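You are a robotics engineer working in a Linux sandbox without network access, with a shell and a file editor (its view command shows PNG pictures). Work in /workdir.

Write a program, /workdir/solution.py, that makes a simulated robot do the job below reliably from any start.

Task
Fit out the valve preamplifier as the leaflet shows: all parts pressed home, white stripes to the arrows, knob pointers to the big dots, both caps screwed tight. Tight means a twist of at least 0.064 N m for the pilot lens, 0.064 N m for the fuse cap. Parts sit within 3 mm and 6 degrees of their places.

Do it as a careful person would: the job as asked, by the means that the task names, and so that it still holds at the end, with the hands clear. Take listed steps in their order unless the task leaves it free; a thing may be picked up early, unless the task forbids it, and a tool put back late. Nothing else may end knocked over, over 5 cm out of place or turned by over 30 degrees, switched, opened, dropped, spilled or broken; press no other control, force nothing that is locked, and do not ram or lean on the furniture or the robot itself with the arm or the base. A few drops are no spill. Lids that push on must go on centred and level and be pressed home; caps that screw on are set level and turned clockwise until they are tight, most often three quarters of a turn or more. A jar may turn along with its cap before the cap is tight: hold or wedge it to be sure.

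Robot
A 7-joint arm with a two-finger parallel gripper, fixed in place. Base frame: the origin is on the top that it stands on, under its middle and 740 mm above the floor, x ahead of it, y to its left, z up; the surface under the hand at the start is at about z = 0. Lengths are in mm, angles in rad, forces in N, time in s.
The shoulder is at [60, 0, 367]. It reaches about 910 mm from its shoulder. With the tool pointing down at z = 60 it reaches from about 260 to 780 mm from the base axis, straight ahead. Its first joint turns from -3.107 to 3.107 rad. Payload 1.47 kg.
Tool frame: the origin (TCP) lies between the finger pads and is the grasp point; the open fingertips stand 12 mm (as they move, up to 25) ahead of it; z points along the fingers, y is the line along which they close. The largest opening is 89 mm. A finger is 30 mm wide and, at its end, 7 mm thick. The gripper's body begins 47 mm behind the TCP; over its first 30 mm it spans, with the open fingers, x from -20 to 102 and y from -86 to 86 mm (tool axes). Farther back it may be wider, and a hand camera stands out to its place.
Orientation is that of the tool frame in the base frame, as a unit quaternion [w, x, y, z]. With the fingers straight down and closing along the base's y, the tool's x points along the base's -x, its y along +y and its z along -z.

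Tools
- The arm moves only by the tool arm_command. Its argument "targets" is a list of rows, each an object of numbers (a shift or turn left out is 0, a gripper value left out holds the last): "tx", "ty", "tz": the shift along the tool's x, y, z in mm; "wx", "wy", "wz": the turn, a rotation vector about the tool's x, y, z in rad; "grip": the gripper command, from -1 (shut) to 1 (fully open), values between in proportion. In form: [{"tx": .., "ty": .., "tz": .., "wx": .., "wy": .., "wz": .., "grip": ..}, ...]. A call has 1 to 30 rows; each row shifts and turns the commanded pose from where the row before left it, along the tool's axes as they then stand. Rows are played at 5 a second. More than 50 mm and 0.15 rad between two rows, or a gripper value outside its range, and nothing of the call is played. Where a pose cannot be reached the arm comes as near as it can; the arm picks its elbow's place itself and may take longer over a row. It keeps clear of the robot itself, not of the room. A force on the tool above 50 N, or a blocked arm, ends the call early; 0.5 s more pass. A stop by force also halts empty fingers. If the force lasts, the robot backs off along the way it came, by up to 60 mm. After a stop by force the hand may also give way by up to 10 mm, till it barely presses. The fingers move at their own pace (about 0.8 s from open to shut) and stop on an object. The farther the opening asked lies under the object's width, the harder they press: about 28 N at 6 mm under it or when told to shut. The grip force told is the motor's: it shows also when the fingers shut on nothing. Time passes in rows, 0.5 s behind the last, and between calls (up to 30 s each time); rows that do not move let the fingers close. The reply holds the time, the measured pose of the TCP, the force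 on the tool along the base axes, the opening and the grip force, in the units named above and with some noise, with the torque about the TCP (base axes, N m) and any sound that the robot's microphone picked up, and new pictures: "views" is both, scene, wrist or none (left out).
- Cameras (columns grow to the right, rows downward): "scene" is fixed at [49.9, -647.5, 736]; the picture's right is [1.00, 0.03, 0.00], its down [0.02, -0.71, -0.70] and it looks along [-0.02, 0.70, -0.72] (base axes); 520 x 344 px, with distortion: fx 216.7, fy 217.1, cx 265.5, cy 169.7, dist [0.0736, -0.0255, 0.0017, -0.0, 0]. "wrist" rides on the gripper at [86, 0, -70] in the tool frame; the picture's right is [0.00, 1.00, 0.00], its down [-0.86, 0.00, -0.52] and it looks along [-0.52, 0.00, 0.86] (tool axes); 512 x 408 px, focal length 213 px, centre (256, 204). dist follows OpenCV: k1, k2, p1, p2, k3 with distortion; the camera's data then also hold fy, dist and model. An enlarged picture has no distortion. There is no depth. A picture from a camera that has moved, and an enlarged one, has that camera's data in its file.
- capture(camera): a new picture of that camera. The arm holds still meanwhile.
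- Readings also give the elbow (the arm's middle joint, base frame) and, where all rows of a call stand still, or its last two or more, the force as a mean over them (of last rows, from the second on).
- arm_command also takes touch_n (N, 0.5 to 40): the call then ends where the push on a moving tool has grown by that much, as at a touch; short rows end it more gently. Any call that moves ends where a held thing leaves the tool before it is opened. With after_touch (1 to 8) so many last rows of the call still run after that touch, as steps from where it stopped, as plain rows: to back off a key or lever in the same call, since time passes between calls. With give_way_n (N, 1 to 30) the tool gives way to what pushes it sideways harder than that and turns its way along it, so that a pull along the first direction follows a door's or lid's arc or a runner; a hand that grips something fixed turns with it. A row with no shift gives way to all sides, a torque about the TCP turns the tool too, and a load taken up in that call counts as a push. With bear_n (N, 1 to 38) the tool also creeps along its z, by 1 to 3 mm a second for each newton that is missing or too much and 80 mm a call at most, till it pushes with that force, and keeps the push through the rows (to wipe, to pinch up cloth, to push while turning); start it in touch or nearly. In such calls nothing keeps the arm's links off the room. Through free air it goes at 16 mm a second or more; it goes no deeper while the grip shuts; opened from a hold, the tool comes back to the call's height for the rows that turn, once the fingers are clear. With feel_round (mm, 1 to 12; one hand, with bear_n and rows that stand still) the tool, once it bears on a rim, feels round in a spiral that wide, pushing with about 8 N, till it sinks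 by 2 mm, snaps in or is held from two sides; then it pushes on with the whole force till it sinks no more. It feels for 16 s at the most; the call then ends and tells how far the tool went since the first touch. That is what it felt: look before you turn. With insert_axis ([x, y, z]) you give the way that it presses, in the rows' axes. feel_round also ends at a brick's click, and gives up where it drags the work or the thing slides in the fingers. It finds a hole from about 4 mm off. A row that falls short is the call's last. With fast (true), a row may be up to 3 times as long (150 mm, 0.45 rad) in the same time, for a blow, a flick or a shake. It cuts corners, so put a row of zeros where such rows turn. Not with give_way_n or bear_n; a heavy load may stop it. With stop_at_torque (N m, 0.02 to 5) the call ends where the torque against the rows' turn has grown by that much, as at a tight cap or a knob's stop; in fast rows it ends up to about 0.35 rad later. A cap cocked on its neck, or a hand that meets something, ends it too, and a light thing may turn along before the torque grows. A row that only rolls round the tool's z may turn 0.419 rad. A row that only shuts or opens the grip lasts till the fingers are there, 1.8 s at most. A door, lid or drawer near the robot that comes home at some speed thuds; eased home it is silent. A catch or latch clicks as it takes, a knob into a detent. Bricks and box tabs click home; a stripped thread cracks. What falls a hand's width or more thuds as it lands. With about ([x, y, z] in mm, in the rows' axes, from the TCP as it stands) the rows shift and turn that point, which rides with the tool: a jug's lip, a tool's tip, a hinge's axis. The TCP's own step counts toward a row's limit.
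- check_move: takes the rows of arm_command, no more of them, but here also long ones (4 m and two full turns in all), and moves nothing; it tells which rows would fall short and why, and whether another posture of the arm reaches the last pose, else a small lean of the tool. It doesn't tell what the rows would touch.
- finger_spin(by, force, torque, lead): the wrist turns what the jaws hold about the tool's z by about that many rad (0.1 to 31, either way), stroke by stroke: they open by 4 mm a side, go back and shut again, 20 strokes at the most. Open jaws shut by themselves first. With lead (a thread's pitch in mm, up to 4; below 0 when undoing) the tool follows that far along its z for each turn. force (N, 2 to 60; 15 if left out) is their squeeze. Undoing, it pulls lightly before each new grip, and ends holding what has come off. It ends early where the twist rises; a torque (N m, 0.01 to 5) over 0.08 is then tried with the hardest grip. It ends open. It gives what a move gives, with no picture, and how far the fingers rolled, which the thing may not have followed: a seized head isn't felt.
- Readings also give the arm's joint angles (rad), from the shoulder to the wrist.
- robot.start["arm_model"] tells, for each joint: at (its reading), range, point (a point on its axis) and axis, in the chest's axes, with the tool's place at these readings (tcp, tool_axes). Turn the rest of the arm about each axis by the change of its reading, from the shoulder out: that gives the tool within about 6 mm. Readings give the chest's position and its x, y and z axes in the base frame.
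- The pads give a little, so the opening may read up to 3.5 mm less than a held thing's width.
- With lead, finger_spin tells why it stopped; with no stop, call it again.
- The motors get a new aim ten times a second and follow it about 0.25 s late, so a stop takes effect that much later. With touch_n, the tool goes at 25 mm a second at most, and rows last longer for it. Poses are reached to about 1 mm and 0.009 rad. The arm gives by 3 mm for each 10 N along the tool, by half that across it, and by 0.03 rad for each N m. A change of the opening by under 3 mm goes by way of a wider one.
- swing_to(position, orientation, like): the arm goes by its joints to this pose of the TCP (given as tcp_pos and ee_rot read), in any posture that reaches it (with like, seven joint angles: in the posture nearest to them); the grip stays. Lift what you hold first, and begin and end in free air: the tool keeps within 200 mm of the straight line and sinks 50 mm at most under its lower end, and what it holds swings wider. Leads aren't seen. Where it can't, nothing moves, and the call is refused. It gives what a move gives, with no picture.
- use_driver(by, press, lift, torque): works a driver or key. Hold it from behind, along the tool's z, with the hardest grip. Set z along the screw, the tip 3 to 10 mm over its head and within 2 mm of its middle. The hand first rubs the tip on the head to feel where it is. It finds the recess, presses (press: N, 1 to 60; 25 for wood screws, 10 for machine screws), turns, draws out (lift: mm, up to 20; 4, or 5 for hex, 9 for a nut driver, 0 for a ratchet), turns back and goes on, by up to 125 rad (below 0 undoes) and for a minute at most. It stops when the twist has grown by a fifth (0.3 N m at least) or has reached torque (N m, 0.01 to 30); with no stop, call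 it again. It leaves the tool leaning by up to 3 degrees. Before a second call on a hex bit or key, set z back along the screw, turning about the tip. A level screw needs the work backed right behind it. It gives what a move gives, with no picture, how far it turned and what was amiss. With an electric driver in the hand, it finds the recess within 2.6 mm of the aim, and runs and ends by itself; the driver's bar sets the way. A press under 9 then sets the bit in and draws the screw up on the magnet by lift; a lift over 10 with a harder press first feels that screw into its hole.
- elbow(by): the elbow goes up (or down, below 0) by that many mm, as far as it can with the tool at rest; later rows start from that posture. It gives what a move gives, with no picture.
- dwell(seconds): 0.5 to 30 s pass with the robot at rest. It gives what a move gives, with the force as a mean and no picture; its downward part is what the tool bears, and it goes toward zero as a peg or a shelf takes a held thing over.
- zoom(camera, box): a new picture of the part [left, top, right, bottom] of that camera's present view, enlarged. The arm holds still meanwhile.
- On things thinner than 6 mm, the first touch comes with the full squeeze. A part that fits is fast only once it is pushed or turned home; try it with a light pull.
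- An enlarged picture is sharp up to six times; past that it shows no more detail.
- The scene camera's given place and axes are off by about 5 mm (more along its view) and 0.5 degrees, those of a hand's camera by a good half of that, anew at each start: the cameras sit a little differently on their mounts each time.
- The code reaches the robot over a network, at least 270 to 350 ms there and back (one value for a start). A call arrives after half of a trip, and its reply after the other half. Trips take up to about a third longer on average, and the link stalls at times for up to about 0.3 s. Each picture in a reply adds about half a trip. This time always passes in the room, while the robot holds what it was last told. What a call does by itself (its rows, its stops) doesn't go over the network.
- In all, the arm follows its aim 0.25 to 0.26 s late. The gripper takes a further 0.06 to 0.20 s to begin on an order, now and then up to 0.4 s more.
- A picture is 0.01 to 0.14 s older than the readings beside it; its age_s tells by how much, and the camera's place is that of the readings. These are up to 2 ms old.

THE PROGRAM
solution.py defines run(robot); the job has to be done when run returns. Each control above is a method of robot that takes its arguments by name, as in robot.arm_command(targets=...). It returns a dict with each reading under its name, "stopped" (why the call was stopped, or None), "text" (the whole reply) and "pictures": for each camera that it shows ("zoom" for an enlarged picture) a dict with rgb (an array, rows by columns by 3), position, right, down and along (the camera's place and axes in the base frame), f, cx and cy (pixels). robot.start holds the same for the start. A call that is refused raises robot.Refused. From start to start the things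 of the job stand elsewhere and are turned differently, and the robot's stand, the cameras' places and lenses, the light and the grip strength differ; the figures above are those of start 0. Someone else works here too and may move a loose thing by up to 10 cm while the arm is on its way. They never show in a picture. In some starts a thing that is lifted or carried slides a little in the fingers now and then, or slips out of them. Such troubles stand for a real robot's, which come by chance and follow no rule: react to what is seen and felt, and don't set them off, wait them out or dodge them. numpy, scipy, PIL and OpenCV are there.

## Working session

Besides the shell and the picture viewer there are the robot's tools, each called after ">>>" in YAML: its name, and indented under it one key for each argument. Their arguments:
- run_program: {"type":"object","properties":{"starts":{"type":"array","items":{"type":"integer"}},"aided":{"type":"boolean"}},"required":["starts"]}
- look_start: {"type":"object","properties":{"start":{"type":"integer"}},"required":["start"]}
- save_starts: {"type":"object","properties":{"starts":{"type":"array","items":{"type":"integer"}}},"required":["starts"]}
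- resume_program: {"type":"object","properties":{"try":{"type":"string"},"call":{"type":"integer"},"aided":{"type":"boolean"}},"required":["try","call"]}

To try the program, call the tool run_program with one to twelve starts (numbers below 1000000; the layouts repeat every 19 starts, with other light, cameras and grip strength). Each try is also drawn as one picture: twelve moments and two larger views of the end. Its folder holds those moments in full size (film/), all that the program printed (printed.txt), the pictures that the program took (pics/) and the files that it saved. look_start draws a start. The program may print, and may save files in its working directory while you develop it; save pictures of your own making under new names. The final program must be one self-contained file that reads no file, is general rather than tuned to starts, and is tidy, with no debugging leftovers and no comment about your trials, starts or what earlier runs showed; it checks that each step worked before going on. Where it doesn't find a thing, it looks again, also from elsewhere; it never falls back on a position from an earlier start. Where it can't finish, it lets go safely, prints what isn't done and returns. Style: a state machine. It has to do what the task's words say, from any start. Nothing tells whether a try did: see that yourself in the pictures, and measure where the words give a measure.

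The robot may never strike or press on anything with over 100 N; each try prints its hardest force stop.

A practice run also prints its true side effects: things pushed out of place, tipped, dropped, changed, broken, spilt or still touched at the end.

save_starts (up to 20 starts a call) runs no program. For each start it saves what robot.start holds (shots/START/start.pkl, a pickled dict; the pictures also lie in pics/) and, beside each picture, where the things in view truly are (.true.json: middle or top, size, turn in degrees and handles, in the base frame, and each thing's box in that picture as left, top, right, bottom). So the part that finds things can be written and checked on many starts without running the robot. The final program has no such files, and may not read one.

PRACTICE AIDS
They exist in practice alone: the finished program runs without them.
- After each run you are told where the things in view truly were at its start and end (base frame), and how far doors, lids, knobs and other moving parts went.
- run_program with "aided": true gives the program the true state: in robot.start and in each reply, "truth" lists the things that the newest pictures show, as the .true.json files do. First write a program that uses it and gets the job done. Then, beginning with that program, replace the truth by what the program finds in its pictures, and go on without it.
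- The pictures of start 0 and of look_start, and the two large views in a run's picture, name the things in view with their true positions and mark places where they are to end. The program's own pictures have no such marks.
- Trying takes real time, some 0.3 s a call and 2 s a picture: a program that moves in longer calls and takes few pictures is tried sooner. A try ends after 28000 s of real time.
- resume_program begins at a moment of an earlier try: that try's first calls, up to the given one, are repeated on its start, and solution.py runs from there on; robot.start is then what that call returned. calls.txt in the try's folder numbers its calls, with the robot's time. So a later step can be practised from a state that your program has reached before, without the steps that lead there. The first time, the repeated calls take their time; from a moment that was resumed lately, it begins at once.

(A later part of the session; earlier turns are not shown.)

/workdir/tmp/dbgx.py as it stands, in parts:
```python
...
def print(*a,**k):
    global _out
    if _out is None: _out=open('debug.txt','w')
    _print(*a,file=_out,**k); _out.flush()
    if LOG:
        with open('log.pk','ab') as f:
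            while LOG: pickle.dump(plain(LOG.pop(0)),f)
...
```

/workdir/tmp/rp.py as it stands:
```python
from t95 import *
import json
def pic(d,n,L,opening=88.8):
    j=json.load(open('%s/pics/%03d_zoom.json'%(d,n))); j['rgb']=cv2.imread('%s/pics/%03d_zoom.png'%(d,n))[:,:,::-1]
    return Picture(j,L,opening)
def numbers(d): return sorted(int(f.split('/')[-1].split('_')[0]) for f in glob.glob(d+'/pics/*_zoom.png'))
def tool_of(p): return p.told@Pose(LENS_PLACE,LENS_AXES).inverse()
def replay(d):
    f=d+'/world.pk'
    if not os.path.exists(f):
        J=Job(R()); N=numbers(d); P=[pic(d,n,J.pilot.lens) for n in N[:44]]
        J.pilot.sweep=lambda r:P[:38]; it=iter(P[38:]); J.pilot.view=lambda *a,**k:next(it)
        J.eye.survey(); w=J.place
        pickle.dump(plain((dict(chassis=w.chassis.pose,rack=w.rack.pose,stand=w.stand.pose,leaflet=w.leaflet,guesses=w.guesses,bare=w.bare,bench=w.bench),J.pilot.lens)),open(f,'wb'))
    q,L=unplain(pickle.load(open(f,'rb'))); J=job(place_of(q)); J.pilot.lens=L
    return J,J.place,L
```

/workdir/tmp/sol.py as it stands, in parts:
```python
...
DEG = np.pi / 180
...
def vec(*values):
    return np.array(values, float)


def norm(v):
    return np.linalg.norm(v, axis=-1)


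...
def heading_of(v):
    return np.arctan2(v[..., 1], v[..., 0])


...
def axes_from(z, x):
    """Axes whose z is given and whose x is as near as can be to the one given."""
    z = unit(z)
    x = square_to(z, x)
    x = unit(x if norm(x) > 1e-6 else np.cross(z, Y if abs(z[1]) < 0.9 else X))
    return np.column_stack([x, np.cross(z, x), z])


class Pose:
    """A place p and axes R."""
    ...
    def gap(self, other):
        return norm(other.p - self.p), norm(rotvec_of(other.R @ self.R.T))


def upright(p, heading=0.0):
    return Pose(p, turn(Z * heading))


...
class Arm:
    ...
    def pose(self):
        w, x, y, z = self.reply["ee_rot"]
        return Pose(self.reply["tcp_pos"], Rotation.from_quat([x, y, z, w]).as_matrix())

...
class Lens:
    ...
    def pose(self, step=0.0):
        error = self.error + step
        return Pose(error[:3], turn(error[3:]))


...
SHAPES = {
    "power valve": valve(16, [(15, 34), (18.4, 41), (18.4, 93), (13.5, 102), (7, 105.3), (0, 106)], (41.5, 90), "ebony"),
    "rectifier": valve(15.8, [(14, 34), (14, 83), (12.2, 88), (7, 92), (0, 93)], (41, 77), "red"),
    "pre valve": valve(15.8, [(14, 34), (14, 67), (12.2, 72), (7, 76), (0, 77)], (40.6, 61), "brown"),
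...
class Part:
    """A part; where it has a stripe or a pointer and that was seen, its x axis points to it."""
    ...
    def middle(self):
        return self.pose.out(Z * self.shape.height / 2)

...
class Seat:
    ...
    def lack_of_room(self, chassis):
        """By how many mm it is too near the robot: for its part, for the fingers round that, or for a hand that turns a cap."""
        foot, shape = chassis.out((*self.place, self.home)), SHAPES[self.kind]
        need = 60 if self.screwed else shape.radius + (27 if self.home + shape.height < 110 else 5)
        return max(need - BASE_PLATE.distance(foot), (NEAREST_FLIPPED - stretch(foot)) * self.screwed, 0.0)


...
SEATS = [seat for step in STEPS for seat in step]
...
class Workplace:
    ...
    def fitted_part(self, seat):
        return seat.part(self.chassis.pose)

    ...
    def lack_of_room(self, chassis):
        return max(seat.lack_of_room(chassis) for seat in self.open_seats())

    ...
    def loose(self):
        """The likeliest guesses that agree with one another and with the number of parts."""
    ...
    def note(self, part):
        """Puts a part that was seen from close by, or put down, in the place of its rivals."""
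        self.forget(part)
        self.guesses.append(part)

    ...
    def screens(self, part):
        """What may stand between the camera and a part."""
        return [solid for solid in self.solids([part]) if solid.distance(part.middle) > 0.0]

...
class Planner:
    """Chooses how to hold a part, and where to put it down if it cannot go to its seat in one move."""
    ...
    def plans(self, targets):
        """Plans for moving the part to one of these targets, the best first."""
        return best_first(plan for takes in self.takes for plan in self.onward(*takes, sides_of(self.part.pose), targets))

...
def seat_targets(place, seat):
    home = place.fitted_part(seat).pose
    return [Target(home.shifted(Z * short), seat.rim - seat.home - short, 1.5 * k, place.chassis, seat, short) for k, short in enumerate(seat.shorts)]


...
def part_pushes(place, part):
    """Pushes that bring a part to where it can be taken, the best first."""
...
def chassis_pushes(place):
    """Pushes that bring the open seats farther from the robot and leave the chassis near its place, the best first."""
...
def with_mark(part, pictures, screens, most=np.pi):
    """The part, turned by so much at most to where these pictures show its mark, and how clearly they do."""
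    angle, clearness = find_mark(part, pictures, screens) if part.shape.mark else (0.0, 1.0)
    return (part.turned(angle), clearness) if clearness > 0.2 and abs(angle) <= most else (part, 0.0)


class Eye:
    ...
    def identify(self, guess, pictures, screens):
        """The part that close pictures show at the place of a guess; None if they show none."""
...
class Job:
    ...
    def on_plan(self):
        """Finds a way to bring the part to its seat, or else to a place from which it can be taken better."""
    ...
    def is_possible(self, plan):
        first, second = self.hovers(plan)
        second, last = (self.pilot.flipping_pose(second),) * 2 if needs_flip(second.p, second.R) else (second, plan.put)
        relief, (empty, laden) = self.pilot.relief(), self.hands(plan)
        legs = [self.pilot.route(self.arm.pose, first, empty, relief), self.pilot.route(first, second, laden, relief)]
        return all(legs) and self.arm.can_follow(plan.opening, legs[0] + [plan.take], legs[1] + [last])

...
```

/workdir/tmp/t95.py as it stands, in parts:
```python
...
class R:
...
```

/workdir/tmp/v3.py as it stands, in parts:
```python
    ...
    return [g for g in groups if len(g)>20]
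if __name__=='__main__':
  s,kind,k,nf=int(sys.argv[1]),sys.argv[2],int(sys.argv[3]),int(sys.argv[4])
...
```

View /workdir/runs/037_start366/film.png

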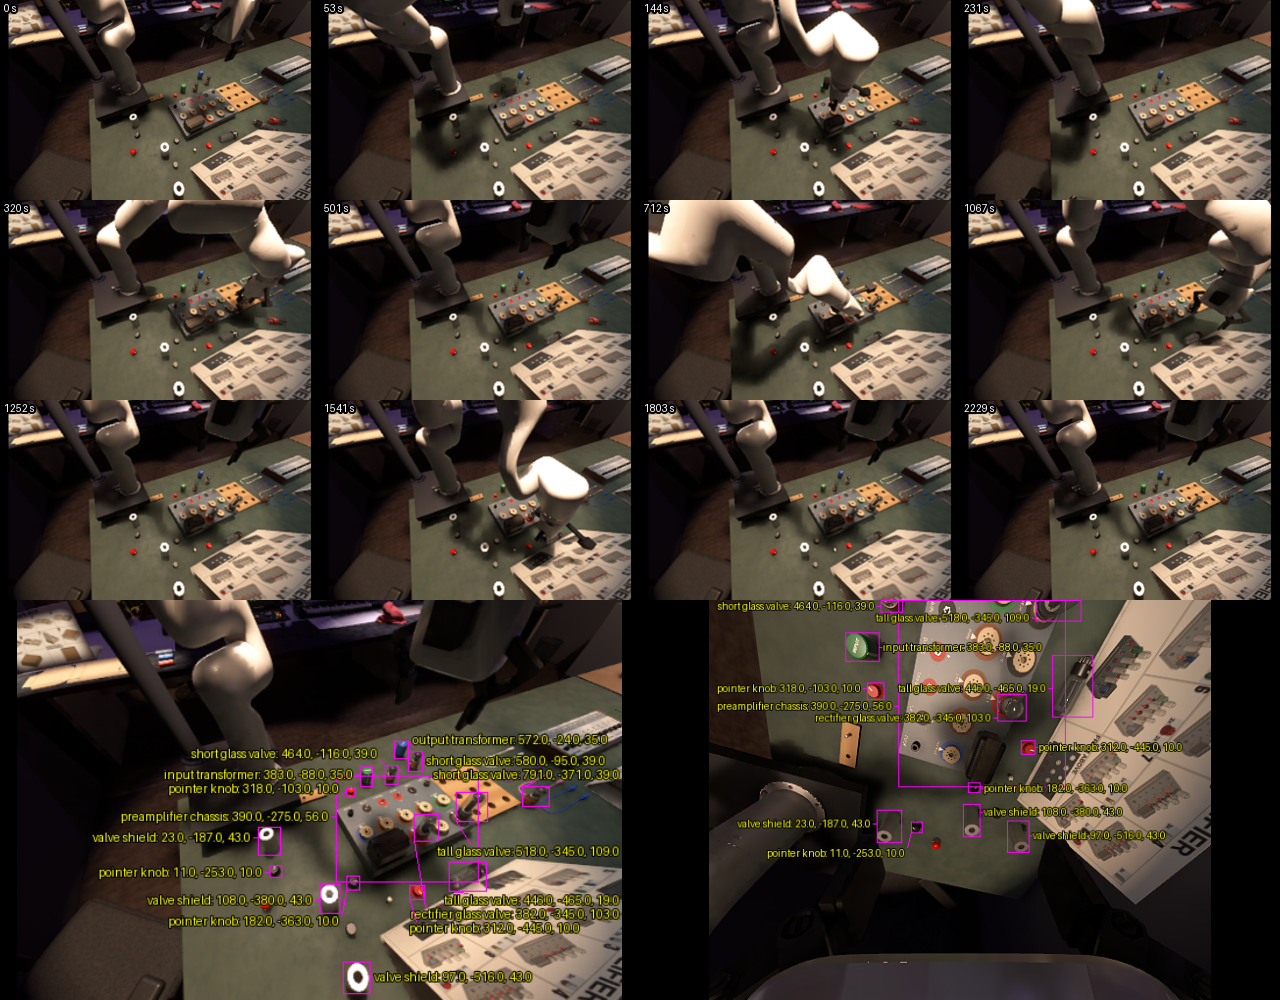

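View /workdir/runs/037_start367/film.png

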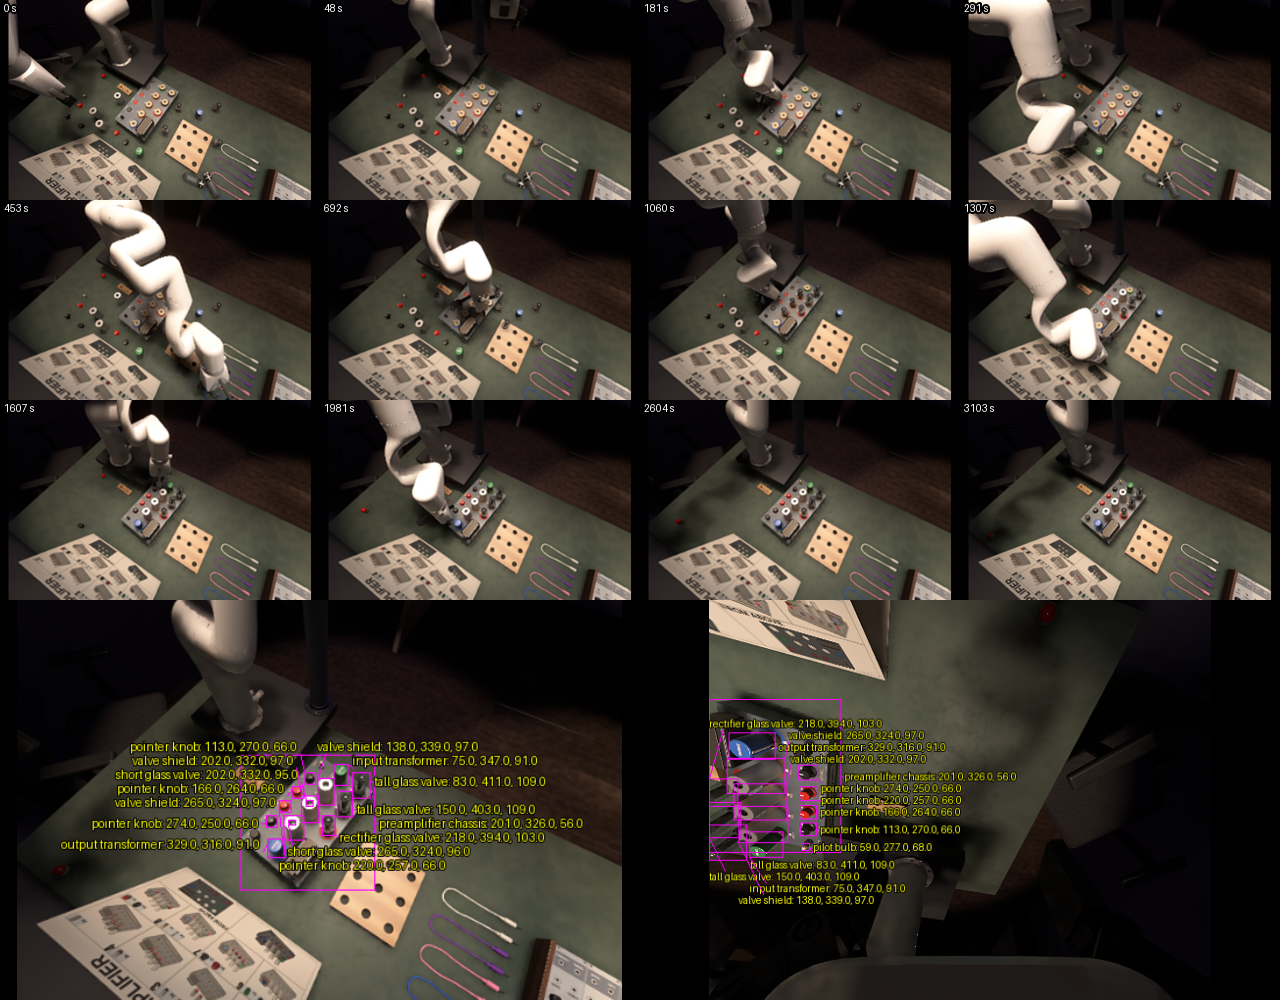

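```bash
cd /workdir; cat src/50_grips.py src/55_pushes.py
```

```text
# ------------------------------------------------------------ choosing a grip

MARGINS, MARGIN_COSTS = (2, 4, 8, 14), (1.0, 0.35, 0.1, 0.0)
TAKE_GAPS, RELEASE_GAP, GRAZE = (7.0, 3.5, 2.5), 3.5, 1.3


@dataclass
class Grips:
    """Ways to hold a part at one width: the tool's places p and axes R in the part's frame, and how poor each hold is."""
    width: float
    p: np.ndarray
    R: np.ndarray
    cost: np.ndarray

    def some(self, which):
        return Grips(self.width, self.p[which], self.R[which], self.cost[which])

    def around(self, pose, sides):
        """The tool's places and axes for each grip from each of these sides of a part."""
        axes = pose.R @ turn(np.outer(sides, Z))
        return pose.p + np.einsum("sij,gj->gsi", axes, self.p), axes @ self.R[:, None]


def contact_length(waist, tool):
    """Over how many mm the pads lie on this waist; their rims count less."""
    radius, low, high = waist
    x, _, z = tool.into(np.outer(np.arange(low + 0.5, high), Z)).T
    depth = fingertip(2 * radius) - z
    return np.sum(np.clip(np.min([16 - np.abs(x), depth, 39 - depth], 0) / min(radius, 5), 0, 1))


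def fingertip_places(shape, waist, axes):
    """Where the middle of the fingertips may be: near the waist or, as a small part lies low, with one corner just off the ground."""
    radius, low, high = waist
    heights = np.linspace(low, high, min(int((high - low) / 2), 6) + 1)
    places = [Z * height + axes[:, 2] * depth for height, depth in product(heights, (-10, -6, -3, 0, 3, 6, 10, 15))]
    ahead = np.sign(axes[0].round(2))
    corner = X * ahead[2] * (radius - 1.8 + shape.sink) - axes[:, 0] * 16 * ahead[0] * ahead[2]
    return places + [corner + Z * height for height in np.arange(low - 8, high + 9, 2) if ahead[2] and shape.height < 40]


@lru_cache(None)
def grips_of(shape, waist):
    radius, skin, found = waist[0], shape.skin(), {}
    for slant in np.arange(-165, 181, 15) * DEG:
        axes = turn(Y * slant) @ STRAIGHT_DOWN
        for place in fingertip_places(shape, waist, axes):
            tool = Pose(place - axes[:, 2] * fingertip(2 * radius), axes)
            contact, points = contact_length(waist, tool), tool.into(skin)
            wide = points[np.abs(points[:, 1]) > radius + 0.5]
            if contact > min(0.5 * radius, 3) and min(solid.distance(points).min() for solid in HAND_BODY) > 4 and \
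                    all(np.all(solid.distance(wide) > 2) for solid in finger_solids(2 * radius)):
                found[(slant, *np.round(tool.p / 2))] = tool.p, tool.R, contact, abs(slant)
    p, R, contacts, slants = map(np.array, zip(*found.values()))
    loose = np.maximum(1 - contacts / min(26, contacts[slants == slants.min()].max()), 0)
    return Grips(2 * radius, p, R, 3 * loose ** 2 + 0.5 * slants + 0.3 * shape.waists.index(waist))


def way_out(R):
    """The steepest way along which the open pads slide off what is between them."""
    return unit(square_to(R[..., 1], Z))


def crampedness(room):
    return np.where(room > 0, np.interp(room, MARGINS, MARGIN_COSTS), np.inf)


def sides_of(pose):
    """Angles round a part, of which one points straight up if it lies."""
    return SIDES + heading_of(pose.R[2])


def cheapest(costs, count):
    """The flat indices of the lowest finite costs."""
    return np.argsort(costs, None)[:min(np.isfinite(costs).sum(), count)]


@dataclass
class Target:
    """Where a part is to be put: its pose when it is let go, and how much higher its foot first meets something."""
    pose: Pose
    depth: float = 0.0
    cost: float = 0.0
    fixture: Fixture = None
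    seat: Seat = None
    short: float = 0.0

    @property
    def snaps(self):
        return self.seat is not None and self.seat.snaps and not self.short

    @property
    def keyed(self):
        return self.seat is not None and self.seat.facing is not None

    @property
    def screwed(self):
        return self.seat is not None and self.seat.screwed


@dataclass
class Plan:
    """The tool's poses for taking and putting a part, the part's pose in the end, its width, and the gap with which the fingers come."""
    take: Pose
    put: Pose
    goal: Pose
    width: float
    gap: float
    target: Target
    cost: float

    @property
    def opening(self):
        return self.width + 2 * self.gap

    @property
    def rest(self):
        """The part's pose after it is let go: from a small tilt it falls upright."""
        return upright(self.goal.p * vec(1, 1, 0)) if 0.7 < self.goal.R[2, 2] < 0.97 else self.goal


def best_first(plans):
    return list(islice(unlike(sorted(plans, key=lambda plan: plan.cost), lambda plan: [plan.take, plan.put]), 8))


class Planner:
    """Chooses how to hold a part, and where to put it down if it cannot go to its seat in one move."""

    def __init__(self, place, part, solids=None):
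        self.place, self.part, self.solids = place, part, solids or place.solids([part])

    def relief(self, pose):
        return Relief(self.solids, pose.p, 380, 1.0, MARGINS, 1.5)

    def costs(self, grips, pose, sides, gap, strain_of=strain):
        """How awkward and how cramped each grip is from each side; infinite where it cannot be taken."""
        (p, R), relief = grips.around(pose, sides), self.relief(pose)
        costs, hand = strain_of(p, R), hand_points(round(grips.width), round(grips.width + 2 * gap))
        for points, out, weight in ((hand[::9], 0, 0.01), (hand, 0, 0.7), (hand, 30, 0.3)):
            left = np.isfinite(costs)
            costs[left] += weight * crampedness(relief.clearance(points, p[left] + out * way_out(R[left]), R[left]))
        return costs

    def put_costs(self, grips, target, sides):
        costs = self.costs(grips, target.pose, sides, RELEASE_GAP, strain_with_flip) + target.cost
        if target.screwed:
            costs += 0.5 * np.abs(wrist_parts(*grips.around(target.pose, sides))[0] - 4)
            relief, hand, spun = self.relief(target.pose), hand_points(round(grips.width + 9)), wrist_axes(0.0, SIDES, 0 * Z)
            for k, (p, R) in enumerate(zip(grips.p, grips.R)):
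                lowest = np.tile(target.pose.out(p - 4 * Z), (len(spun), 1))
                costs[k] += crampedness(R[2, 2] < -0.997 and relief.clearance(hand, lowest, spun).min())
        return costs

    def onward(self, grips, takes, gaps, sides, targets):
        """The best plans that begin with these grips, given what it costs to take each from each side."""
        found = []
        for target in targets:
            put_sides = sides if target.keyed else sides_of(target.pose)
            puts = self.put_costs(grips, target, put_sides)
            ends = np.indices(takes.shape)[1] if target.keyed else np.repeat(puts.argmin(1)[:, None], len(sides), 1)
            costs = takes + np.take_along_axis(puts, ends, 1)
            for k, side in zip(*np.unravel_index(cheapest(costs, 60), costs.shape)):
                take, put = (pose @ upright(0 * Z, angle) @ Pose(grips.p[k], grips.R[k])
                             for pose, angle in ((self.part.pose, sides[side]), (target.pose, put_sides[ends[k, side]])))
                found.append(Plan(take, put, put @ take.inverse() @ self.part.pose, grips.width, gaps[k, side], target, costs[k, side]))
        return found

    @cached_property
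    def takes(self):
        """For each waist, the grips that can be taken best, with their costs and gaps from each side. At need the fingers graze the bench."""
        found, pose = [], self.part.pose.shifted(Z * self.part.sink)
        for waist in self.part.shape.waists:
            grips = grips_of(self.part.shape, waist)
            costs = [self.costs(grips, pose, sides_of(pose), gap) + 0.4 * k for k, gap in enumerate(TAKE_GAPS[:2])]
            if np.min(costs) > 3 and not self.part.sink:
                costs.append(self.costs(grips, pose.shifted(Z * GRAZE), sides_of(pose), TAKE_GAPS[2]) + 1.0)
            gaps, costs = np.take(TAKE_GAPS, np.argmin(costs, 0)), np.min(costs, 0) + grips.cost[:, None]
            best = cheapest(costs.min(1), 150)
            found += [(grips.some(best), costs[best], gaps[best])] * (len(best) > 0)
        return found

    @property
    def take_cost(self):
        return min([costs.min() for _, costs, _ in self.takes], default=np.inf)

    def plans(self, targets):
        """Plans for moving the part to one of these targets, the best first."""
        return best_first(plan for takes in self.takes for plan in self.onward(*takes, sides_of(self.part.pose), targets))

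    def plans_as_held(self, tool, width, targets):
        """The same for a part that the tool, at this pose, already holds."""
        grip, nothing = self.part.pose.inverse() @ tool, np.zeros((1, 1))
        grips = Grips(width, grip.p[None], grip.R[None], nothing[0])
        return best_first(self.onward(grips, nothing, nothing, nothing[0], targets))

    def free_spots(self, count):
        """Places on the bare bench with much room round them, in easy reach and not far from the part."""
        points = self.place.chart.points[::3, ::3].reshape(-1, 3)
        in_reach = (np.abs(stretch(points) - 480) < 170) & (np.abs(bearing(points)) < 2)
        points = points[self.place.on_bench(points, 90) & in_reach]
        room = np.min([solid.distance(points + Z * 10) for solid in self.solids], 0)
        worth = np.minimum(room, 130) - 0.15 * np.abs(stretch(points) - 500) - 0.04 * norm(points - self.part.middle)
        worth -= 300 * self.place.clutter(points)
        spots = []
        for k in np.argsort(-worth):
            if len(spots) < count and room[k] > 45 and all(norm(points[k] - spot) > 90 for spot in spots):
                spots.append(points[k])
        return spots

    def bench_targets(self, tilt, cost, drop=0.0):
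        """Ways to let go of the part over the bench: its axis so far from the upright, its lowest point so high."""
        found, skin = [], self.part.shape.skin()
        for spot in self.free_spots(2):
            for side in bearing(spot) + vec(-120, -75, 75, 120)[:4 if tilt % np.pi else 1] * DEG:
                axes = axes_from(np.cos(tilt) * Z + np.sin(tilt) * level(side), Z)
                points = skin @ axes.T
                found.append(Target(Pose(spot - np.r_[points.mean(0)[:2], points[:, 2].min() - drop], axes), cost=cost))
        return found

    def standing_targets(self):
        """Free holes of the blocks and free spots on the bench. A squat part rights itself from a small tilt."""
        part = self.part
        holes = [hole for hole in self.place.holes(part.kind) if all(solid.distance(hole + Z * 38) > 22 for solid in self.solids)]
        holes.sort(key=lambda hole: abs(stretch(hole) - 520))
        targets = [Target(upright(hole), 13.5, 1.2, self.place.block_for(part.kind)) for hole in holes[:4] if part.shape.mark or not part.stands]
        if not part.stands and part.shape.height < 3 * part.shape.radius:
            targets += self.bench_targets(0.6 * np.arctan(2 * part.shape.radius / part.shape.height), 1.8, 2.0)
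        return targets + (self.bench_targets(0.0, 2.0 if holes else 1.2) if part.kind != "fuse" else [])

    def lying_targets(self):
        """Ways to lay the part on the bench, each with the cost of going on from there; one on its head may also stay so for now."""
        seat = next(seat for seat in self.place.open_seats() if seat.kind == self.part.kind)
        seats = seat_targets(self.place, seat) * (seat.facing is None)
        targets = self.bench_targets(np.pi / 2, 0.5, self.part.shape.sink)
        for target in targets:
            then = Planner(self.place, replace(self.part, pose=target.pose), self.solids)
            target.cost += min([plan.cost for plan in then.plans(then.standing_targets() + seats)] + [5.0])
        if self.part.axis[2] < -0.8:
            targets += self.bench_targets(115 * DEG, 4.0, 2.0) + self.bench_targets(np.pi, 5.5)
        return targets


def seat_targets(place, seat):
    home = place.fitted_part(seat).pose
    return [Target(home.shifted(Z * short), seat.rim - seat.home - short, 1.5 * k, place.chassis, seat, short) for k, short in enumerate(seat.shorts)]


def handier_way_round(place, part):
    """The ends of a lying fuse are alike: the one that is easier to bring to the holder counts as its foot."""
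    if part.shape is not LYING_FUSE:
        return part
    targets = seat_targets(place, next(seat for seat in SEATS if seat.kind == part.kind))
    both = part, replace(part, pose=part.pose @ Pose(Z * part.shape.height, turn(X * np.pi)))
    return min(both, key=lambda one: min((plan.cost for plan in Planner(place, one).plans(targets)), default=np.inf))


def hemmed_in_later(place):
    """The loose parts that are much harder to take once the chassis has filled up to their step."""
    found = []
    for part in place.loose():
        last = max(k for k, step in enumerate(STEPS) if any(seat.kind == part.kind for seat in step))
        fitted = [place.fitted_part(seat).solid for step in STEPS[:last + 1] for seat in step]
        later = Planner(place, part, place.furniture() + fitted).take_cost
        if later > 3 and later > Planner(place, part, place.furniture()).take_cost + 1.5:
            found.append(part)
    return found


# ------------------------------------------------------------ choosing a push

PUSH_LEANS = np.array([0 * Z] + [slant * level(side) for slant in (0.3, 0.6, 0.8) for side in np.arange(8) * np.pi / 4])
CHASSIS_LEEWAY, CHASSIS_GYRATION = (42.0, 22 * DEG), 130.0


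@dataclass
class Push:
    """A push with the shut fingers: the tool's pose before they touch, its shift from there, and where the thing is to end."""
    start: Pose
    shift: np.ndarray
    outcome: Pose
    cost: float


def push_at(body, others, point, way, length, heights, outcome, cost):
    """The best ways to push a body, on the line through this point of it, with the fingertips at one of these heights."""
    hand, side = hand_points(SHUT), bearing(point)
    leans, quarters, heights = map(np.array, zip(*product(PUSH_LEANS, range(4), heights)))
    R = wrist_axes(side, heading_of(way) - side + quarters * np.pi / 2, leans)
    p = point * vec(1, 1, 0) + np.outer(heights, Z) - 150 * way - fingertip(SHUT) * R[..., 2]
    gaps = body.entry(p[:, None] + hand @ R.transpose(0, 2, 1), way)
    by_the_tips = np.isfinite(gaps.min(1)) & (hand[gaps.argmin(1), 2] > 0)
    p = p + np.outer(np.where(by_the_tips, gaps.min(1) - 5, 0), way)
    shift, relief = way * (length + 5), Relief(others, point, 380, 1.0, MARGINS, 1.5)
    costs = np.where(by_the_tips, cost + 0.02 * heights + 0.3 * norm(leans) + 0.2 * (quarters % 2 == 0), np.inf)
    for stop in (p - 40 * R[..., 2], p, p + shift / 2, p + shift):
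        costs += 0.3 * (strain(stop, R) + crampedness(relief.clearance(hand, stop, R)))
    return [Push(Pose(p[k], R[k]), shift, outcome, costs[k]) for k in cheapest(costs, 3)]


def slides_freely(place, skin, start, outcome, others):
    """Whether a thing with these points on it stays on the bench and gets no nearer to anything that it nearly touches."""
    rooms = np.array([[solid.distance(start.blend(outcome, share).out(skin)).min() for solid in others] for share in np.linspace(0, 1, 4)])
    return place.on_bench(outcome.p, 40) and np.all(rooms > np.minimum(rooms[0] - 0.5, 4))


def part_pushes(place, part):
    """Pushes that bring a part to where it can be taken, the best first."""
    others, top, found = place.solids([part]), 2 * part.middle[2], []
    heights = [height for height in (6, 13, 21, 29) if height < (max(0.3 * top, 7) if part.stands else top - 4)]
    ways = level(SIDES[::4] if part.stands else heading_of(part.axis) + np.arange(4) * np.pi / 2)
    for way, length in product(ways, (18, 35, 60)):
        outcome = part.pose.shifted(way * length)
        if heights and slides_freely(place, part.shape.skin(), part.pose, outcome, others):
            pushes = push_at(part.solid, others, part.middle, way, length, heights, outcome, length / 200)
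            then = Planner(place, replace(part, pose=outcome), others).take_cost if pushes else np.inf
            found += [replace(push, cost=push.cost + then) for push in pushes if then < np.inf]
    return sorted(found, key=lambda push: push.cost)


def chassis_pushes(place):
    """Pushes that bring the open seats farther from the robot and leave the chassis near its place, the best first."""
    def fault(pose):
        used = np.divide(place.chassis_home.gap(pose), CHASSIS_LEEWAY)
        return place.lack_of_room(pose) + 8 * np.sum(used ** 2) if used.max() < 1 else np.inf

    pose, body, found = place.chassis.pose, place.chassis.solids[0], []
    others = [solid for solid in place.solids() if norm(solid.pose.p - body.pose.p) > 0]
    beside = [solid for solid in others if solid is not BASE_PLATE and body.distance(solid.pose.p * vec(1, 1, 0) + Z) > 0]
    for mark, length in product(rectangle(165, 100, 0, 25.0), (8, 15, 24, 36)):
        point, way = pose.out(mark[:3]), pose.R @ np.cross(Z, mark[3:])
        lever = np.cross(point - pose.p, way)[2]
        outcome = pose.nudged(length / (1 + (lever / CHASSIS_GYRATION) ** 2) * np.r_[way, Z * lever / CHASSIS_GYRATION ** 2])
        gain = fault(pose) - fault(outcome)
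        if gain > 0.5 and slides_freely(place, rectangle(165, 100, 10)[:, :3], pose, outcome, beside):
            found += push_at(body, others, point, way, length, (25, 42), outcome, 0.1 * length - 0.3 * gain)
    return sorted(found, key=lambda push: push.cost)


def press_pose(place, part):
    """The tool's best pose with the shut fingers on top of a part in its seat."""
    p = np.tile(part.pose.out(Z * (part.shape.height + fingertip(SHUT))), (len(SIDES), 1))
    R, relief = wrist_axes(bearing(p[0]), SIDES, 0 * Z), Relief(place.solids(), p[0], 380, 1.0, MARGINS, 1.5)
    costs = strain_with_flip(p, R) + crampedness(relief.clearance(hand_points(SHUT), p + 2 * Z, R))
    return next((Pose(p[k], R[k]) for k in cheapest(costs, 1)), None)
```

```bash
cd /workdir; cat > tmp/v5.py <<'E'
from rp import *
d='runs/037_start367'; J,W,L=replay(d); sol.print=print
W.fitted=SEATS[:17]; J.seat=SEATS[17]
for c,a in(((201,326,0),-7),((201.4,325.6,0),-6.8)):
    W.chassis.pose=upright(c,a*DEG)
    J.part=Part('lens',upright((520,-150,0),0),1.0,True,True); W.guesses=[J.part]
    print('lack',W.lack_of_room(W.chassis.pose),W.fitted_part(J.seat).pose.p)
    pl=Planner(W,J.part); T=seat_targets(W,J.seat); P=pl.plans(T); print(len(T),[(round(p.cost,1),J.is_possible(p)) for p in P])
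E
cat > tmp/v6.py <<'E'
from rp import *
d='runs/037_start366'; J,W,L=replay(d); sol.print=print
W.guesses=[p for p in W.loose() if p.kind not in('power valve','rectifier')]
W.fitted=[SEATS[0],SEATS[2]]; J.seat=SEATS[1]
N=numbers(d)[-5:]; P=[pic(d,n,L) for n in N]
g=Part('power valve',Pose(vec(446-53,-465,18),axes_from(X,Z)))
r=J.eye.identify(g,P,W.screens(g)); part,c=with_mark(r,P,W.screens(r)); print(r.middle,r.axis,c,W.leaflet.p,W.leaflet.R[:,1],[(p.kind,p.middle.round()) for p in W.loose() if norm(p.middle-r.middle)<250])
J.part=replace(part,marked=bool(c>.5),sure=True); W.note(J.part)
if __name__=='__main__':
    t=time.time(); print(J.on_plan(),time.time()-t); print(len(part_pushes(W,J.part)))
E
export OMP_NUM_THREADS=1; (python3 tmp/v5.py > /tmp/o1 2>&1 & python3 tmp/v6.py >/tmp/o2 2>&1; wait); cat /tmp/o1 /tmp/o2
```

```text
lack 2.048230800273643 [ 58.84 275.95  62.3 ]
1 []
lack 2.944153321760325 [ 59.42 275.06  62.3 ]
1 []
 identify power valve [ 446. -465.   18.] 0.00: [('power valve', '0.37', '0.69'), ('power valve', '0.17', '0.36'), ('power valve', '0.14', '0.31'), ('power valve', '0.12', '0.25')]
[ 446.15 -464.76   19.01] [-1.   -0.03  0.  ] 0.2142925767744415 [ 391.73 -483.2     0.  ] [-0. -1.  0.] [('red knob', array([ 313., -445.,   10.])), ('bulb', array([ 238., -435.,   14.]))]
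 no plan; take cost inf
State.MAKE_ROOM 19.21427583694458
0
```

```bash
cd /workdir; grep -n "NEAREST_FLIPPED" src/*.py; grep -n "def needs_flip" -B32 -A16 src/10_arm.py src/15_solids.py | cut -d- -f3- ; grep -n "    def follow" -A62 src/10_arm.py; grep -n "LEAFLET_SLOPE" src/*.py | head -2; cat tmp/dbg.py tmp/mk.sh
```

```text
src/10_arm.py:7:NEAREST_UPRIGHT, NEAREST_FLIPPED = 224.0, 152.0
src/10_arm.py:74:    flips = (stretch(p) > NEAREST_FLIPPED - 3) & (np.abs(wrist_parts(p, R)[0] - 5) < 0.35)
src/45_workplace.py:32:        return max(need - BASE_PLATE.distance(foot), (NEAREST_FLIPPED - stretch(foot)) * self.screwed, 0.0)
    the way from the wrist to the tool's axis, and how far the wrist bends away from its dead point."""
    tool = R[..., 2]
    flange = p - FLANGE * tool - SHOULDER
    offset = outward = unit(square_to(tool, level(heading_of(flange))))
    for _ in range(3):
        wrist = flange - WRIST_OFFSET * offset
        span = norm(wrist) + 1e-6
        drop = np.arccos(np.clip((span ** 2 + FOREARM ** 2 - UPPER_ARM ** 2) / (2 * span * FOREARM), -1, 1))
        pitch = np.arcsin(wrist[..., 2] / span) - drop - 12.7 * DEG
        forearm = np.cos(pitch)[..., None] * level(heading_of(wrist)) + np.sin(pitch)[..., None] * Z
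        bend = dot(forearm, outward)
        offset = unit(square_to(tool, forearm) + outward * np.maximum(0.5 - bend, 0)[..., None])
    return SHOULDER + wrist, forearm, offset, bend


def joint_room(p, R):
    """The room left to stretch the arm and to fold it, from its base, and to roll, lean and bend its wrist; 1 is ample."""
    tool, back = R[..., 2], -R[..., 0]
    wrist, _, offset, bend = links(p, R)
    roll, lean = wrist_parts(p, R)
    roll = roll + wrap(np.arctan2(dot(np.cross(back, offset), tool), dot(back, offset)) - roll)
    span, folded = norm(wrist - SHOULDER), 135 + 500 * np.clip(0.1 - bend, 0, 0.32)
    return np.stack([(UPPER_ARM + FOREARM - 3 - span) / 50, (span - folded) / 50, (stretch(p - FLANGE * tool) - 170) / 50,
                     (np.pi - np.abs(roll - np.pi) - 0.35) / 0.6, (1.25 - norm(lean)) / 0.9, np.maximum(bend + 0.6, 0.3)])


def strain(p, R):
    """How awkward these poses are for the arm: from 0, to infinite where it cannot take them."""
    room = joint_room(p, R)
    return np.where(room.min(0) > 0, np.sum((1 - np.minimum(room, 1)) ** 2, 0), np.inf)


src/10_arm.py:68:def needs_flip(p, R):
    """Whether the tool is upright and so near the robot that the wrist has to stand on its far side."""
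    return (stretch(p) < NEAREST_UPRIGHT) & (R[..., 2, 2] < -0.99)


def strain_with_flip(p, R):
    flips = (stretch(p) > NEAREST_FLIPPED - 3) & (np.abs(wrist_parts(p, R)[0] - 5) < 0.35)
    return np.where(needs_flip(p, R), np.where(flips, 0.8, np.inf), strain(p, R))


def arc(start, goal):
    """Poses along a swing round the base on which the wrist keeps off its end stop."""
    def spread(pose):
        roll, lean = wrist_parts(pose.p, pose.R)
        return np.r_[stretch(pose.p), bearing(pose.p), pose.p[2], roll, lean]

    first, last = spread(start), spread(goal)
147:    def follow(self, poses, step=48.0, opening=None, **options):
148-        """Goes through these poses; tells whether nothing stopped it."""
149-        rows = self.rows(poses, step)
150-        if opening is not None:
151-            rows[0].update(self.grip_row(opening))
152-        return all(self.call("arm_command", targets=rows[first:first + 30], **options) for first in range(0, len(rows), 30))
153-
154-    def shift(self, by, step=48.0, **options):
155-        return self.follow([self.pose.shifted(by)], step, **options)
156-
157-    def swing(self, joints):
158-        """Goes through free air to these joint angles, if the robot finds a way."""
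159-        pose = self.pose_at(joints)
160-        x, y, z, w = Rotation.from_matrix(pose.R).as_quat()
161-        with suppress(self.robot.Refused):
162-            self.call("swing_to", position=pose.p.tolist(), orientation=[w, x, y, z], like=joints.tolist())
163-
164-    def course_to(self, joints):
165-        """The poses of the tool on the joints' direct way to these angles."""
166-        return [self.pose_at(via) for via in np.linspace(self.joints, joints, 25)[1:]]
167-
168-    def close_in(self, goal, way, stations, step=8.0, **options):
169-        """Nears a pose from along this way, halting at these distances to put its course right."""
170-        return all(self.follow([goal.shifted(way * distance)], step, **options) for distance in stations)
171-
172-    def trim(self, goal, **options):
173-        """Takes out what the joints' friction has left of a miss across the upright."""
174-        for _ in range(5):
175-            print("", (self.pose.p - goal.p)[:2].round(1), end="")  # DEBUG
176-            if norm((self.pose.p - goal.p)[:2]) > 0.4 and not self.follow([self.pose.blend(goal, 0.7)], **options):
177-                return False
178-        return True
179-
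180-    def roll_back(self, axes):
181-        """Rolls the tool on the spot till it has these axes again."""
182-        angle = heading_of((self.pose.R.T @ axes)[:, 0])
183-        count = int(abs(angle) / 0.4) + 1
184-        return self.call("arm_command", targets=[{"wz": float(angle / count)}] * count)
185-
186-    def ease_off(self):
187-        """Takes back the push that the arm's springiness holds."""
188-        for _ in range(5):
189-            if norm(self.force) > 3:
190-                self.shift(self.force * 0.25)
191-
192-    def feel_for_hole(self, force):
193-        """Bears down on a rim with what is held, and feels round till that sinks in."""
194-        self.ease_off()
195-        self.call("arm_command", targets=[{}] * 3, bear_n=force, feel_round=4, insert_axis=(-Z @ self.pose.R).tolist())
196-
197-    @staticmethod
198-    def grip_row(opening):
199-        return {"grip": float(np.clip(2 * opening / FULL_OPENING - 1, -1, 1))}
200-
201-    def grip(self, opening):
202-        self.call("arm_command", targets=[self.grip_row(opening)])
203-
204-    def can_follow(self, opening, *legs):
205-        """Asks the robot whether, with this opening, it can go through these lists of poses one after the other."""
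206-        some = [leg[k] for leg in legs for k in np.unique(np.linspace(len(leg) - 1, 0, 28 // len(legs)).round().astype(int))]
207-        rows = [{**row, **self.grip_row(opening)} for row in self.rows(some, 4000.0, 3.2)]
208-        try:
209-            return "every row is in reach" in self.robot.check_move(targets=rows)["text"]
src/25_fixtures.py:40:LEAFLET_SLOPE = 60.5 * DEG
src/25_fixtures.py:57:    cuts, sloping = (-3, 12, 30, 55, 85, 120, 160, 205, 255, 310), pose @ Pose(R=turn(X * LEAFLET_SLOPE))


import pickle,time,traceback
LIMIT=[5400,3200]; LOG=[]; TRUTH=[None]
np.set_printoptions(suppress=True,legacy='1.25')
def plain(o):
    if isinstance(o,dict): return {k:plain(v) for k,v in o.items()}
    if isinstance(o,(list,tuple)): return [plain(v) for v in o]
    if isinstance(o,(Pose,Part,Picture,Lens)): return dict(plain(o.__dict__),cls=type(o).__name__)
    return o
def world_of(w):
    return dict(chassis=w.chassis.pose,rack=w.rack and w.rack.pose,stand=w.stand and w.stand.pose,leaflet=w.leaflet,guesses=list(w.guesses),bare=w.bare,bench=w.bench,fitted=[SEATS.index(s) for s in w.fitted])
def off_truth(part):
    T=[t for t in TRUTH[0] or [] if 'centre' in t and abs(max(t['size'])-max(part.shape.height,2*part.shape.radius))<2.6]
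    if not T: return ''
    t=min(T,key=lambda t:norm(t['centre']-part.middle)); yaw=heading_of(part.pose.R[:,0])/DEG+(-90 if 'knob' in part.kind else 90)
    return 'TRUE%s tilt %d/%d'%((t['centre']-part.middle).round(1),t.get('tilt',-1),round(angle_between(part.axis,Z)/DEG))+(' yaw %.1f'%((t['yaw']-yaw+180)%360-180) if part.shape.mark and part.stands else '')
_out=None; _print=print
def print(*a,**k):
    global _out
    if _out is None: _out=open('debug.txt','w')
    _print(*a,file=_out,**k); _out.flush()
    if LOG:
        with open('log.pk','ab') as f:
            while LOG: pickle.dump(plain(LOG.pop(0)),f)
class Watched:
    def __init__(s,robot): s.robot=robot; s.start=robot.start; s.Refused=robot.Refused; s.t0=time.time(); s.n=0; s.t=0; s.text=open('texts.txt','w')
    def __getattr__(s,name):
        def f(**k):
            s.n+=1
            if time.time()-s.t0>LIMIT[0] or s.t>LIMIT[1]: raise RuntimeError('watchdog')
            r=getattr(s.robot,name)(**k)
            s.t=r.get('t') or s.t
            if r.get('truth') is not None: TRUTH[0]=r['truth']
            t=r['text']; extra=[l for l in t.split('\n') if not l.startswith(('t:','tcp_pos','ee_rot','ft_force','moment','width','grip_force','joint angles','elbow','chest','mean force'))]
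            s.text.write('%d %s %s %s %s %s %s | %s\n'%(s.n,name,r.get('t'),r.get('tcp_pos'),r.get('ft_force'),r.get('width'),r.get('joint angles'),' '.join(extra)[:400])); s.text.flush()
            return r
        return f
def run(robot):
    job=Job(Watched(robot))
    try: job.run()
    except Exception:
        print(traceback.format_exc()); _print(traceback.format_exc()[-300:])
    _print('fitted',len(job.place.fitted),'t',job.arm.reply['t'],'cpu %.0f'%time.process_time(),'MB',__import__('resource').getrusage(0).ru_maxrss//1024)
cd /workdir; sh tmp/build.sh; cat tmp/sol.py $1 > solution.py
```

```bash
cd /workdir; cat > tmp/v5.py <<'E'
from rp import *
d='runs/037_start367'; J,W,L=replay(d); sol.print=print
W.fitted=SEATS[:17]; J.seat=SEATS[17]
print(W.chassis_home.p,heading_of(W.chassis_home.R[:,0])/DEG)
for c,a in(((201,327,0),-7),((201,328,0),-7),((201,329,0),-7),((201,331,0),-7)):
    W.chassis.pose=upright(c,a*DEG)
    J.part=Part('lens',upright((520,-150,0),0),1.0,True,True); W.guesses=[J.part]
    print('lack',W.lack_of_room(W.chassis.pose),W.fitted_part(J.seat).pose.p)
    pl=Planner(W,J.part); T=seat_targets(W,J.seat); P=pl.plans(T); print(len(T),[(round(p.cost,1),J.is_possible(p)) for p in P[:3]])
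    if c[1]==327:
        for p in chassis_pushes(W)[:5]: print('  push',p.start.p,p.shift,p.cost,W.lack_of_room(p.outcome),W.chassis_home.gap(p.outcome))
E
OMP_NUM_THREADS=1 python3 tmp/v5.py; grep -h "lack" runs/0{29,30,31,36}*/debug.txt | head -40
```

```text
[208.31 289.06  -0.  ] -3.368794419886
lack 1.0482308002736431 [ 58.84 276.95  62.3 ]
1 [(1.9, True), (1.9, True), (1.9, True)]
  push [ 17.51 403.26  45.17] [12.9  -1.58  0.  ] 1.1856292383730407 0.0 (37.1239917891606, 0.08561381482792942)
  push [ 17.51 403.26  45.17] [12.9  -1.58  0.  ] 1.1856292383730407 0.0 (37.1239917891606, 0.08561381482792942)
  push [ 13.87 382.32  48.35] [12.9  -1.58  0.  ] 1.2110274441283884 0.0 (37.02904738553349, 0.07818216869872513)
  push [ 20.24 425.43  45.17] [12.9  -1.58  0.  ] 1.212801429602718 0.0 (37.254391047919185, 0.0904893018400571)
  push [ 21.89 435.57  45.17] [12.9  -1.58  0.  ] 1.212801429602718 0.0 (37.254391047919185, 0.0904893018400571)
lack 0.048230800273643126 [ 58.84 277.95  62.3 ]
1 [(1.9, True), (1.9, True), (1.9, True)]
lack 0.0 [ 58.84 278.95  62.3 ]
1 [(1.9, True), (1.9, True), (1.9, True)]
lack 0.0 [ 58.84 280.95  62.3 ]
1 [(1.9, True), (1.9, True), (1.9, True)]
 lack -0.0 (10.460832039950521, 0.052490877481991945)
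 identify black knob [393. 275.  10.] 0.69: [('black knob', '0.48', '0.55'), ('black knob', '0.48', '0.52'), ('fuse cap', '0.34', '0.36'), ('red knob', '0.22', '0.55'), ('lens', '0.18', '0.34')]
 study black knob [393.4 274.6  10.3] [0. 0. 1.] mark 0.87 views 2 TRUE[-0.4  0.4 -0.3] tilt 0/0 yaw 0.6
 identify fuse cap [ 57. 255.  12.] 0.73: [('fuse cap', '0.67', '0.67'), ('fuse cap', '0.67', '0.68'), ('black knob', '0.45', '0.28'), ('lens', '0.22', '0.41'), ('red knob', '0.20', '0.28')]
 identify fuse cap [ 460. -114.   12.] 0.67: [('fuse cap', '0.56', '0.67'), ('fuse cap', '0.56', '0.67'), ('black knob', '0.39', '0.30'), ('red knob', '0.18', '0.20'), ('lens', '0.18', '0.33')]
 lack 30.4 (14.251321657021531, 0.02446852287724308)
 lack 23.3 (19.7127386129371, 0.0519685005450715)
 identify black knob [430. 291.  10.] 0.63: [('black knob', '0.49', '0.65'), ('black knob', '0.49', '0.61'), ('fuse cap', '0.42', '0.15'), ('red knob', '0.22', '0.65'), ('lens', '0.19', '0.27')]
 study black knob [429.6 291.3  10.3] [-0.  0.  1.] mark 0.81 views 2 TRUE[-0.6 -0.3 -0.3] tilt 0/0 yaw 1.3
 identify black knob [ 509. -215.   10.] 0.49: [('black knob', '0.48', '0.64'), ('black knob', '0.48', '0.64'), ('fuse cap', '0.34', '0.38'), ('red knob', '0.23', '0.64'), ('lens', '0.17', '0.27')]
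 study black knob [ 508.7 -215.5   10.3] [-0.  0.  1.] mark 0.69 views 2 TRUE[ 0.3  0.5 -0.3] tilt 0/0 yaw 0.4
 identify black knob [ 509. -216.   10.] 0.48: []
 seek black knob [ 509. -216.   20.] 130 [([559.0, -232.0, 10.0], 0.55), ([557.0, -232.0, 10.0], 0.35), ([557.0, -232.0, 14.0], 0.29), ([556.0, -234.0, 11.0], 0.29)]
 identify black knob [481. -66.  10.] 0.56: [('black knob', '0.44', '0.63'), ('black knob', '0.44', '0.67'), ('fuse cap', '0.36', '0.26'), ('red knob', '0.21', '0.63'), ('lens', '0.18', '0.29')]
 study black knob [480.6 -65.3  10.2] [ 0. -0.  1.] mark 0.87 views 2 TRUE[-81.6  10.3  -0.2] tilt 0/0 yaw 27.7
 identify lens [183. -71.  16.] 0.57: [('lens', '0.51', '0.61'), ('lens', '0.49', '0.66'), ('fuse cap', '0.20', '0.50'), ('black knob', '0.18', '0.39'), ('rectifier', '0.14', '0.27')]
 identify lens [533. -95.  16.] 0.50: [('lens', '0.47', '0.66'), ('lens', '0.47', '0.66'), ('fuse cap', '0.19', '0.55'), ('black knob', '0.15', '0.36'), ('red knob', '0.15', '0.33')]
 identify lens [545. -83.  16.] 0.47: [('lens', '0.44', '0.69'), ('lens', '0.44', '0.69'), ('fuse cap', '0.19', '0.42'), ('black knob', '0.18', '0.41')]
 identify fuse cap [483.  37.  12.] 0.61: [('fuse cap', '0.63', '0.77'), ('fuse cap', '0.63', '0.76'), ('black knob', '0.47', '0.27'), ('red knob', '0.20', '0.27'), ('lens', '0.20', '0.32')]
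 identify lens [545. -83.  16.] 0.44: [('lens', '0.52', '0.72'), ('lens', '0.52', '0.72'), ('red knob', '0.19', '0.35'), ('black knob', '0.17', '0.39')]
 identify lens [545. -83.  16.] 0.52: [('lens', '0.43', '0.67'), ('lens', '0.43', '0.63'), ('black knob', '0.16', '0.40'), ('red knob', '0.15', '0.41')]
 identify lens [545. -83.  16.] 0.43: [('lens', '0.44', '0.64'), ('lens', '0.43', '0.65'), ('red knob', '0.17', '0.48'), ('black knob', '0.15', '0.41')]
 identify lens [549. -66.  16.] 0.43: [('lens', '0.43', '0.72'), ('lens', '0.42', '0.69'), ('red knob', '0.31', '0.43'), ('black knob', '0.30', '0.41'), ('lens', '0.25', '0.48')]
 identify lens [552. -51.  16.] 0.43: [('lens', '0.50', '0.69'), ('lens', '0.49', '0.72'), ('red knob', '0.33', '0.38'), ('black knob', '0.33', '0.47'), ('lens', '0.32', '0.49')]
 identify lens [566. -42.  16.] 0.49: [('lens', '0.49', '0.68'), ('lens', '0.48', '0.67'), ('lens', '0.31', '0.39'), ('black knob', '0.31', '0.37'), ('red knob', '0.27', '0.39')]
 identify lens [580. -32.  16.] 0.49: [('lens', '0.46', '0.72'), ('lens', '0.46', '0.60'), ('black knob', '0.32', '0.39'), ('lens', '0.29', '0.37'), ('red knob', '0.25', '0.41')]
 identify lens [593. -23.  16.] 0.46: [('lens', '0.47', '0.64'), ('lens', '0.46', '0.48'), ('black knob', '0.30', '0.39'), ('lens', '0.25', '0.31'), ('red knob', '0.25', '0.39')]
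 identify lens [594.  -6.  16.] 0.47: [('lens', '0.47', '0.63'), ('lens', '0.47', '0.68'), ('black knob', '0.33', '0.39'), ('red knob', '0.25', '0.44'), ('lens', '0.22', '0.31')]
 identify lens [598.  12.  16.] 0.47: [('lens', '0.49', '0.67'), ('lens', '0.49', '0.77'), ('red knob', '0.37', '0.33'), ('black knob', '0.32', '0.48'), ('lens', '0.23', '0.36')]
 identify lens [617.  12.  16.] 0.49: [('lens', '0.47', '0.81'), ('lens', '0.47', '0.72'), ('black knob', '0.33', '0.34'), ('red knob', '0.28', '0.41'), ('lens', '0.21', '0.36')]
 identify lens [622.  31.  17.] 0.47: [('lens', '0.48', '0.61'), ('lens', '0.48', '0.64'), ('red knob', '0.36', '0.41'), ('black knob', '0.30', '0.41'), ('lens', '0.23', '0.45')]
 identify lens [625.  47.  17.] 0.48: [('lens', '0.49', '0.82'), ('lens', '0.49', '0.63'), ('red knob', '0.39', '0.39'), ('black knob', '0.28', '0.39'), ('red knob', '0.22', '0.42')]
 identify lens [627.  65.  17.] 0.49: [('lens', '0.48', '0.81'), ('lens', '0.47', '0.68'), ('red knob', '0.34', '0.36'), ('black knob', '0.29', '0.37'), ('lens', '0.25', '0.38')]
 identify lens [626.  63.  17.] 0.48: [('lens', '0.55', '0.76'), ('lens', '0.54', '0.63'), ('black knob', '0.33', '0.41'), ('red knob', '0.33', '0.32'), ('red knob', '0.23', '0.38')]
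 identify lens [563.   7.  16.] 0.47: [('lens', '0.56', '0.48'), ('lens', '0.56', '0.47'), ('fuse cap', '0.19', '0.40'), ('black knob', '0.15', '0.35')]
 identify fuse cap [ -81. -331.   12.] 0.63: [('fuse cap', '0.57', '0.67'), ('fuse cap', '0.57', '0.67'), ('black knob', '0.39', '0.22'), ('red knob', '0.18', '0.27')]
 identify fuse cap [563.   7.  12.] 0.57: [('fuse cap', '0.61', '0.57'), ('fuse cap', '0.61', '0.57'), ('black knob', '0.44', '0.23'), ('red knob', '0.19', '0.23')]
 identify fuse cap [563.   7.  12.] 0.61: [('fuse cap', '0.64', '0.60'), ('fuse cap', '0.64', '0.60'), ('black knob', '0.44', '0.24'), ('red knob', '0.20', '0.27')]
 lack -0.0 (13.267428548634811, 0.038233817938032634)
 identify black knob [403. 228.  10.] 0.59: [('black knob', '0.49', '0.64'), ('black knob', '0.48', '0.64'), ('fuse cap', '0.34', '0.37'), ('red knob', '0.23', '0.64')]
```

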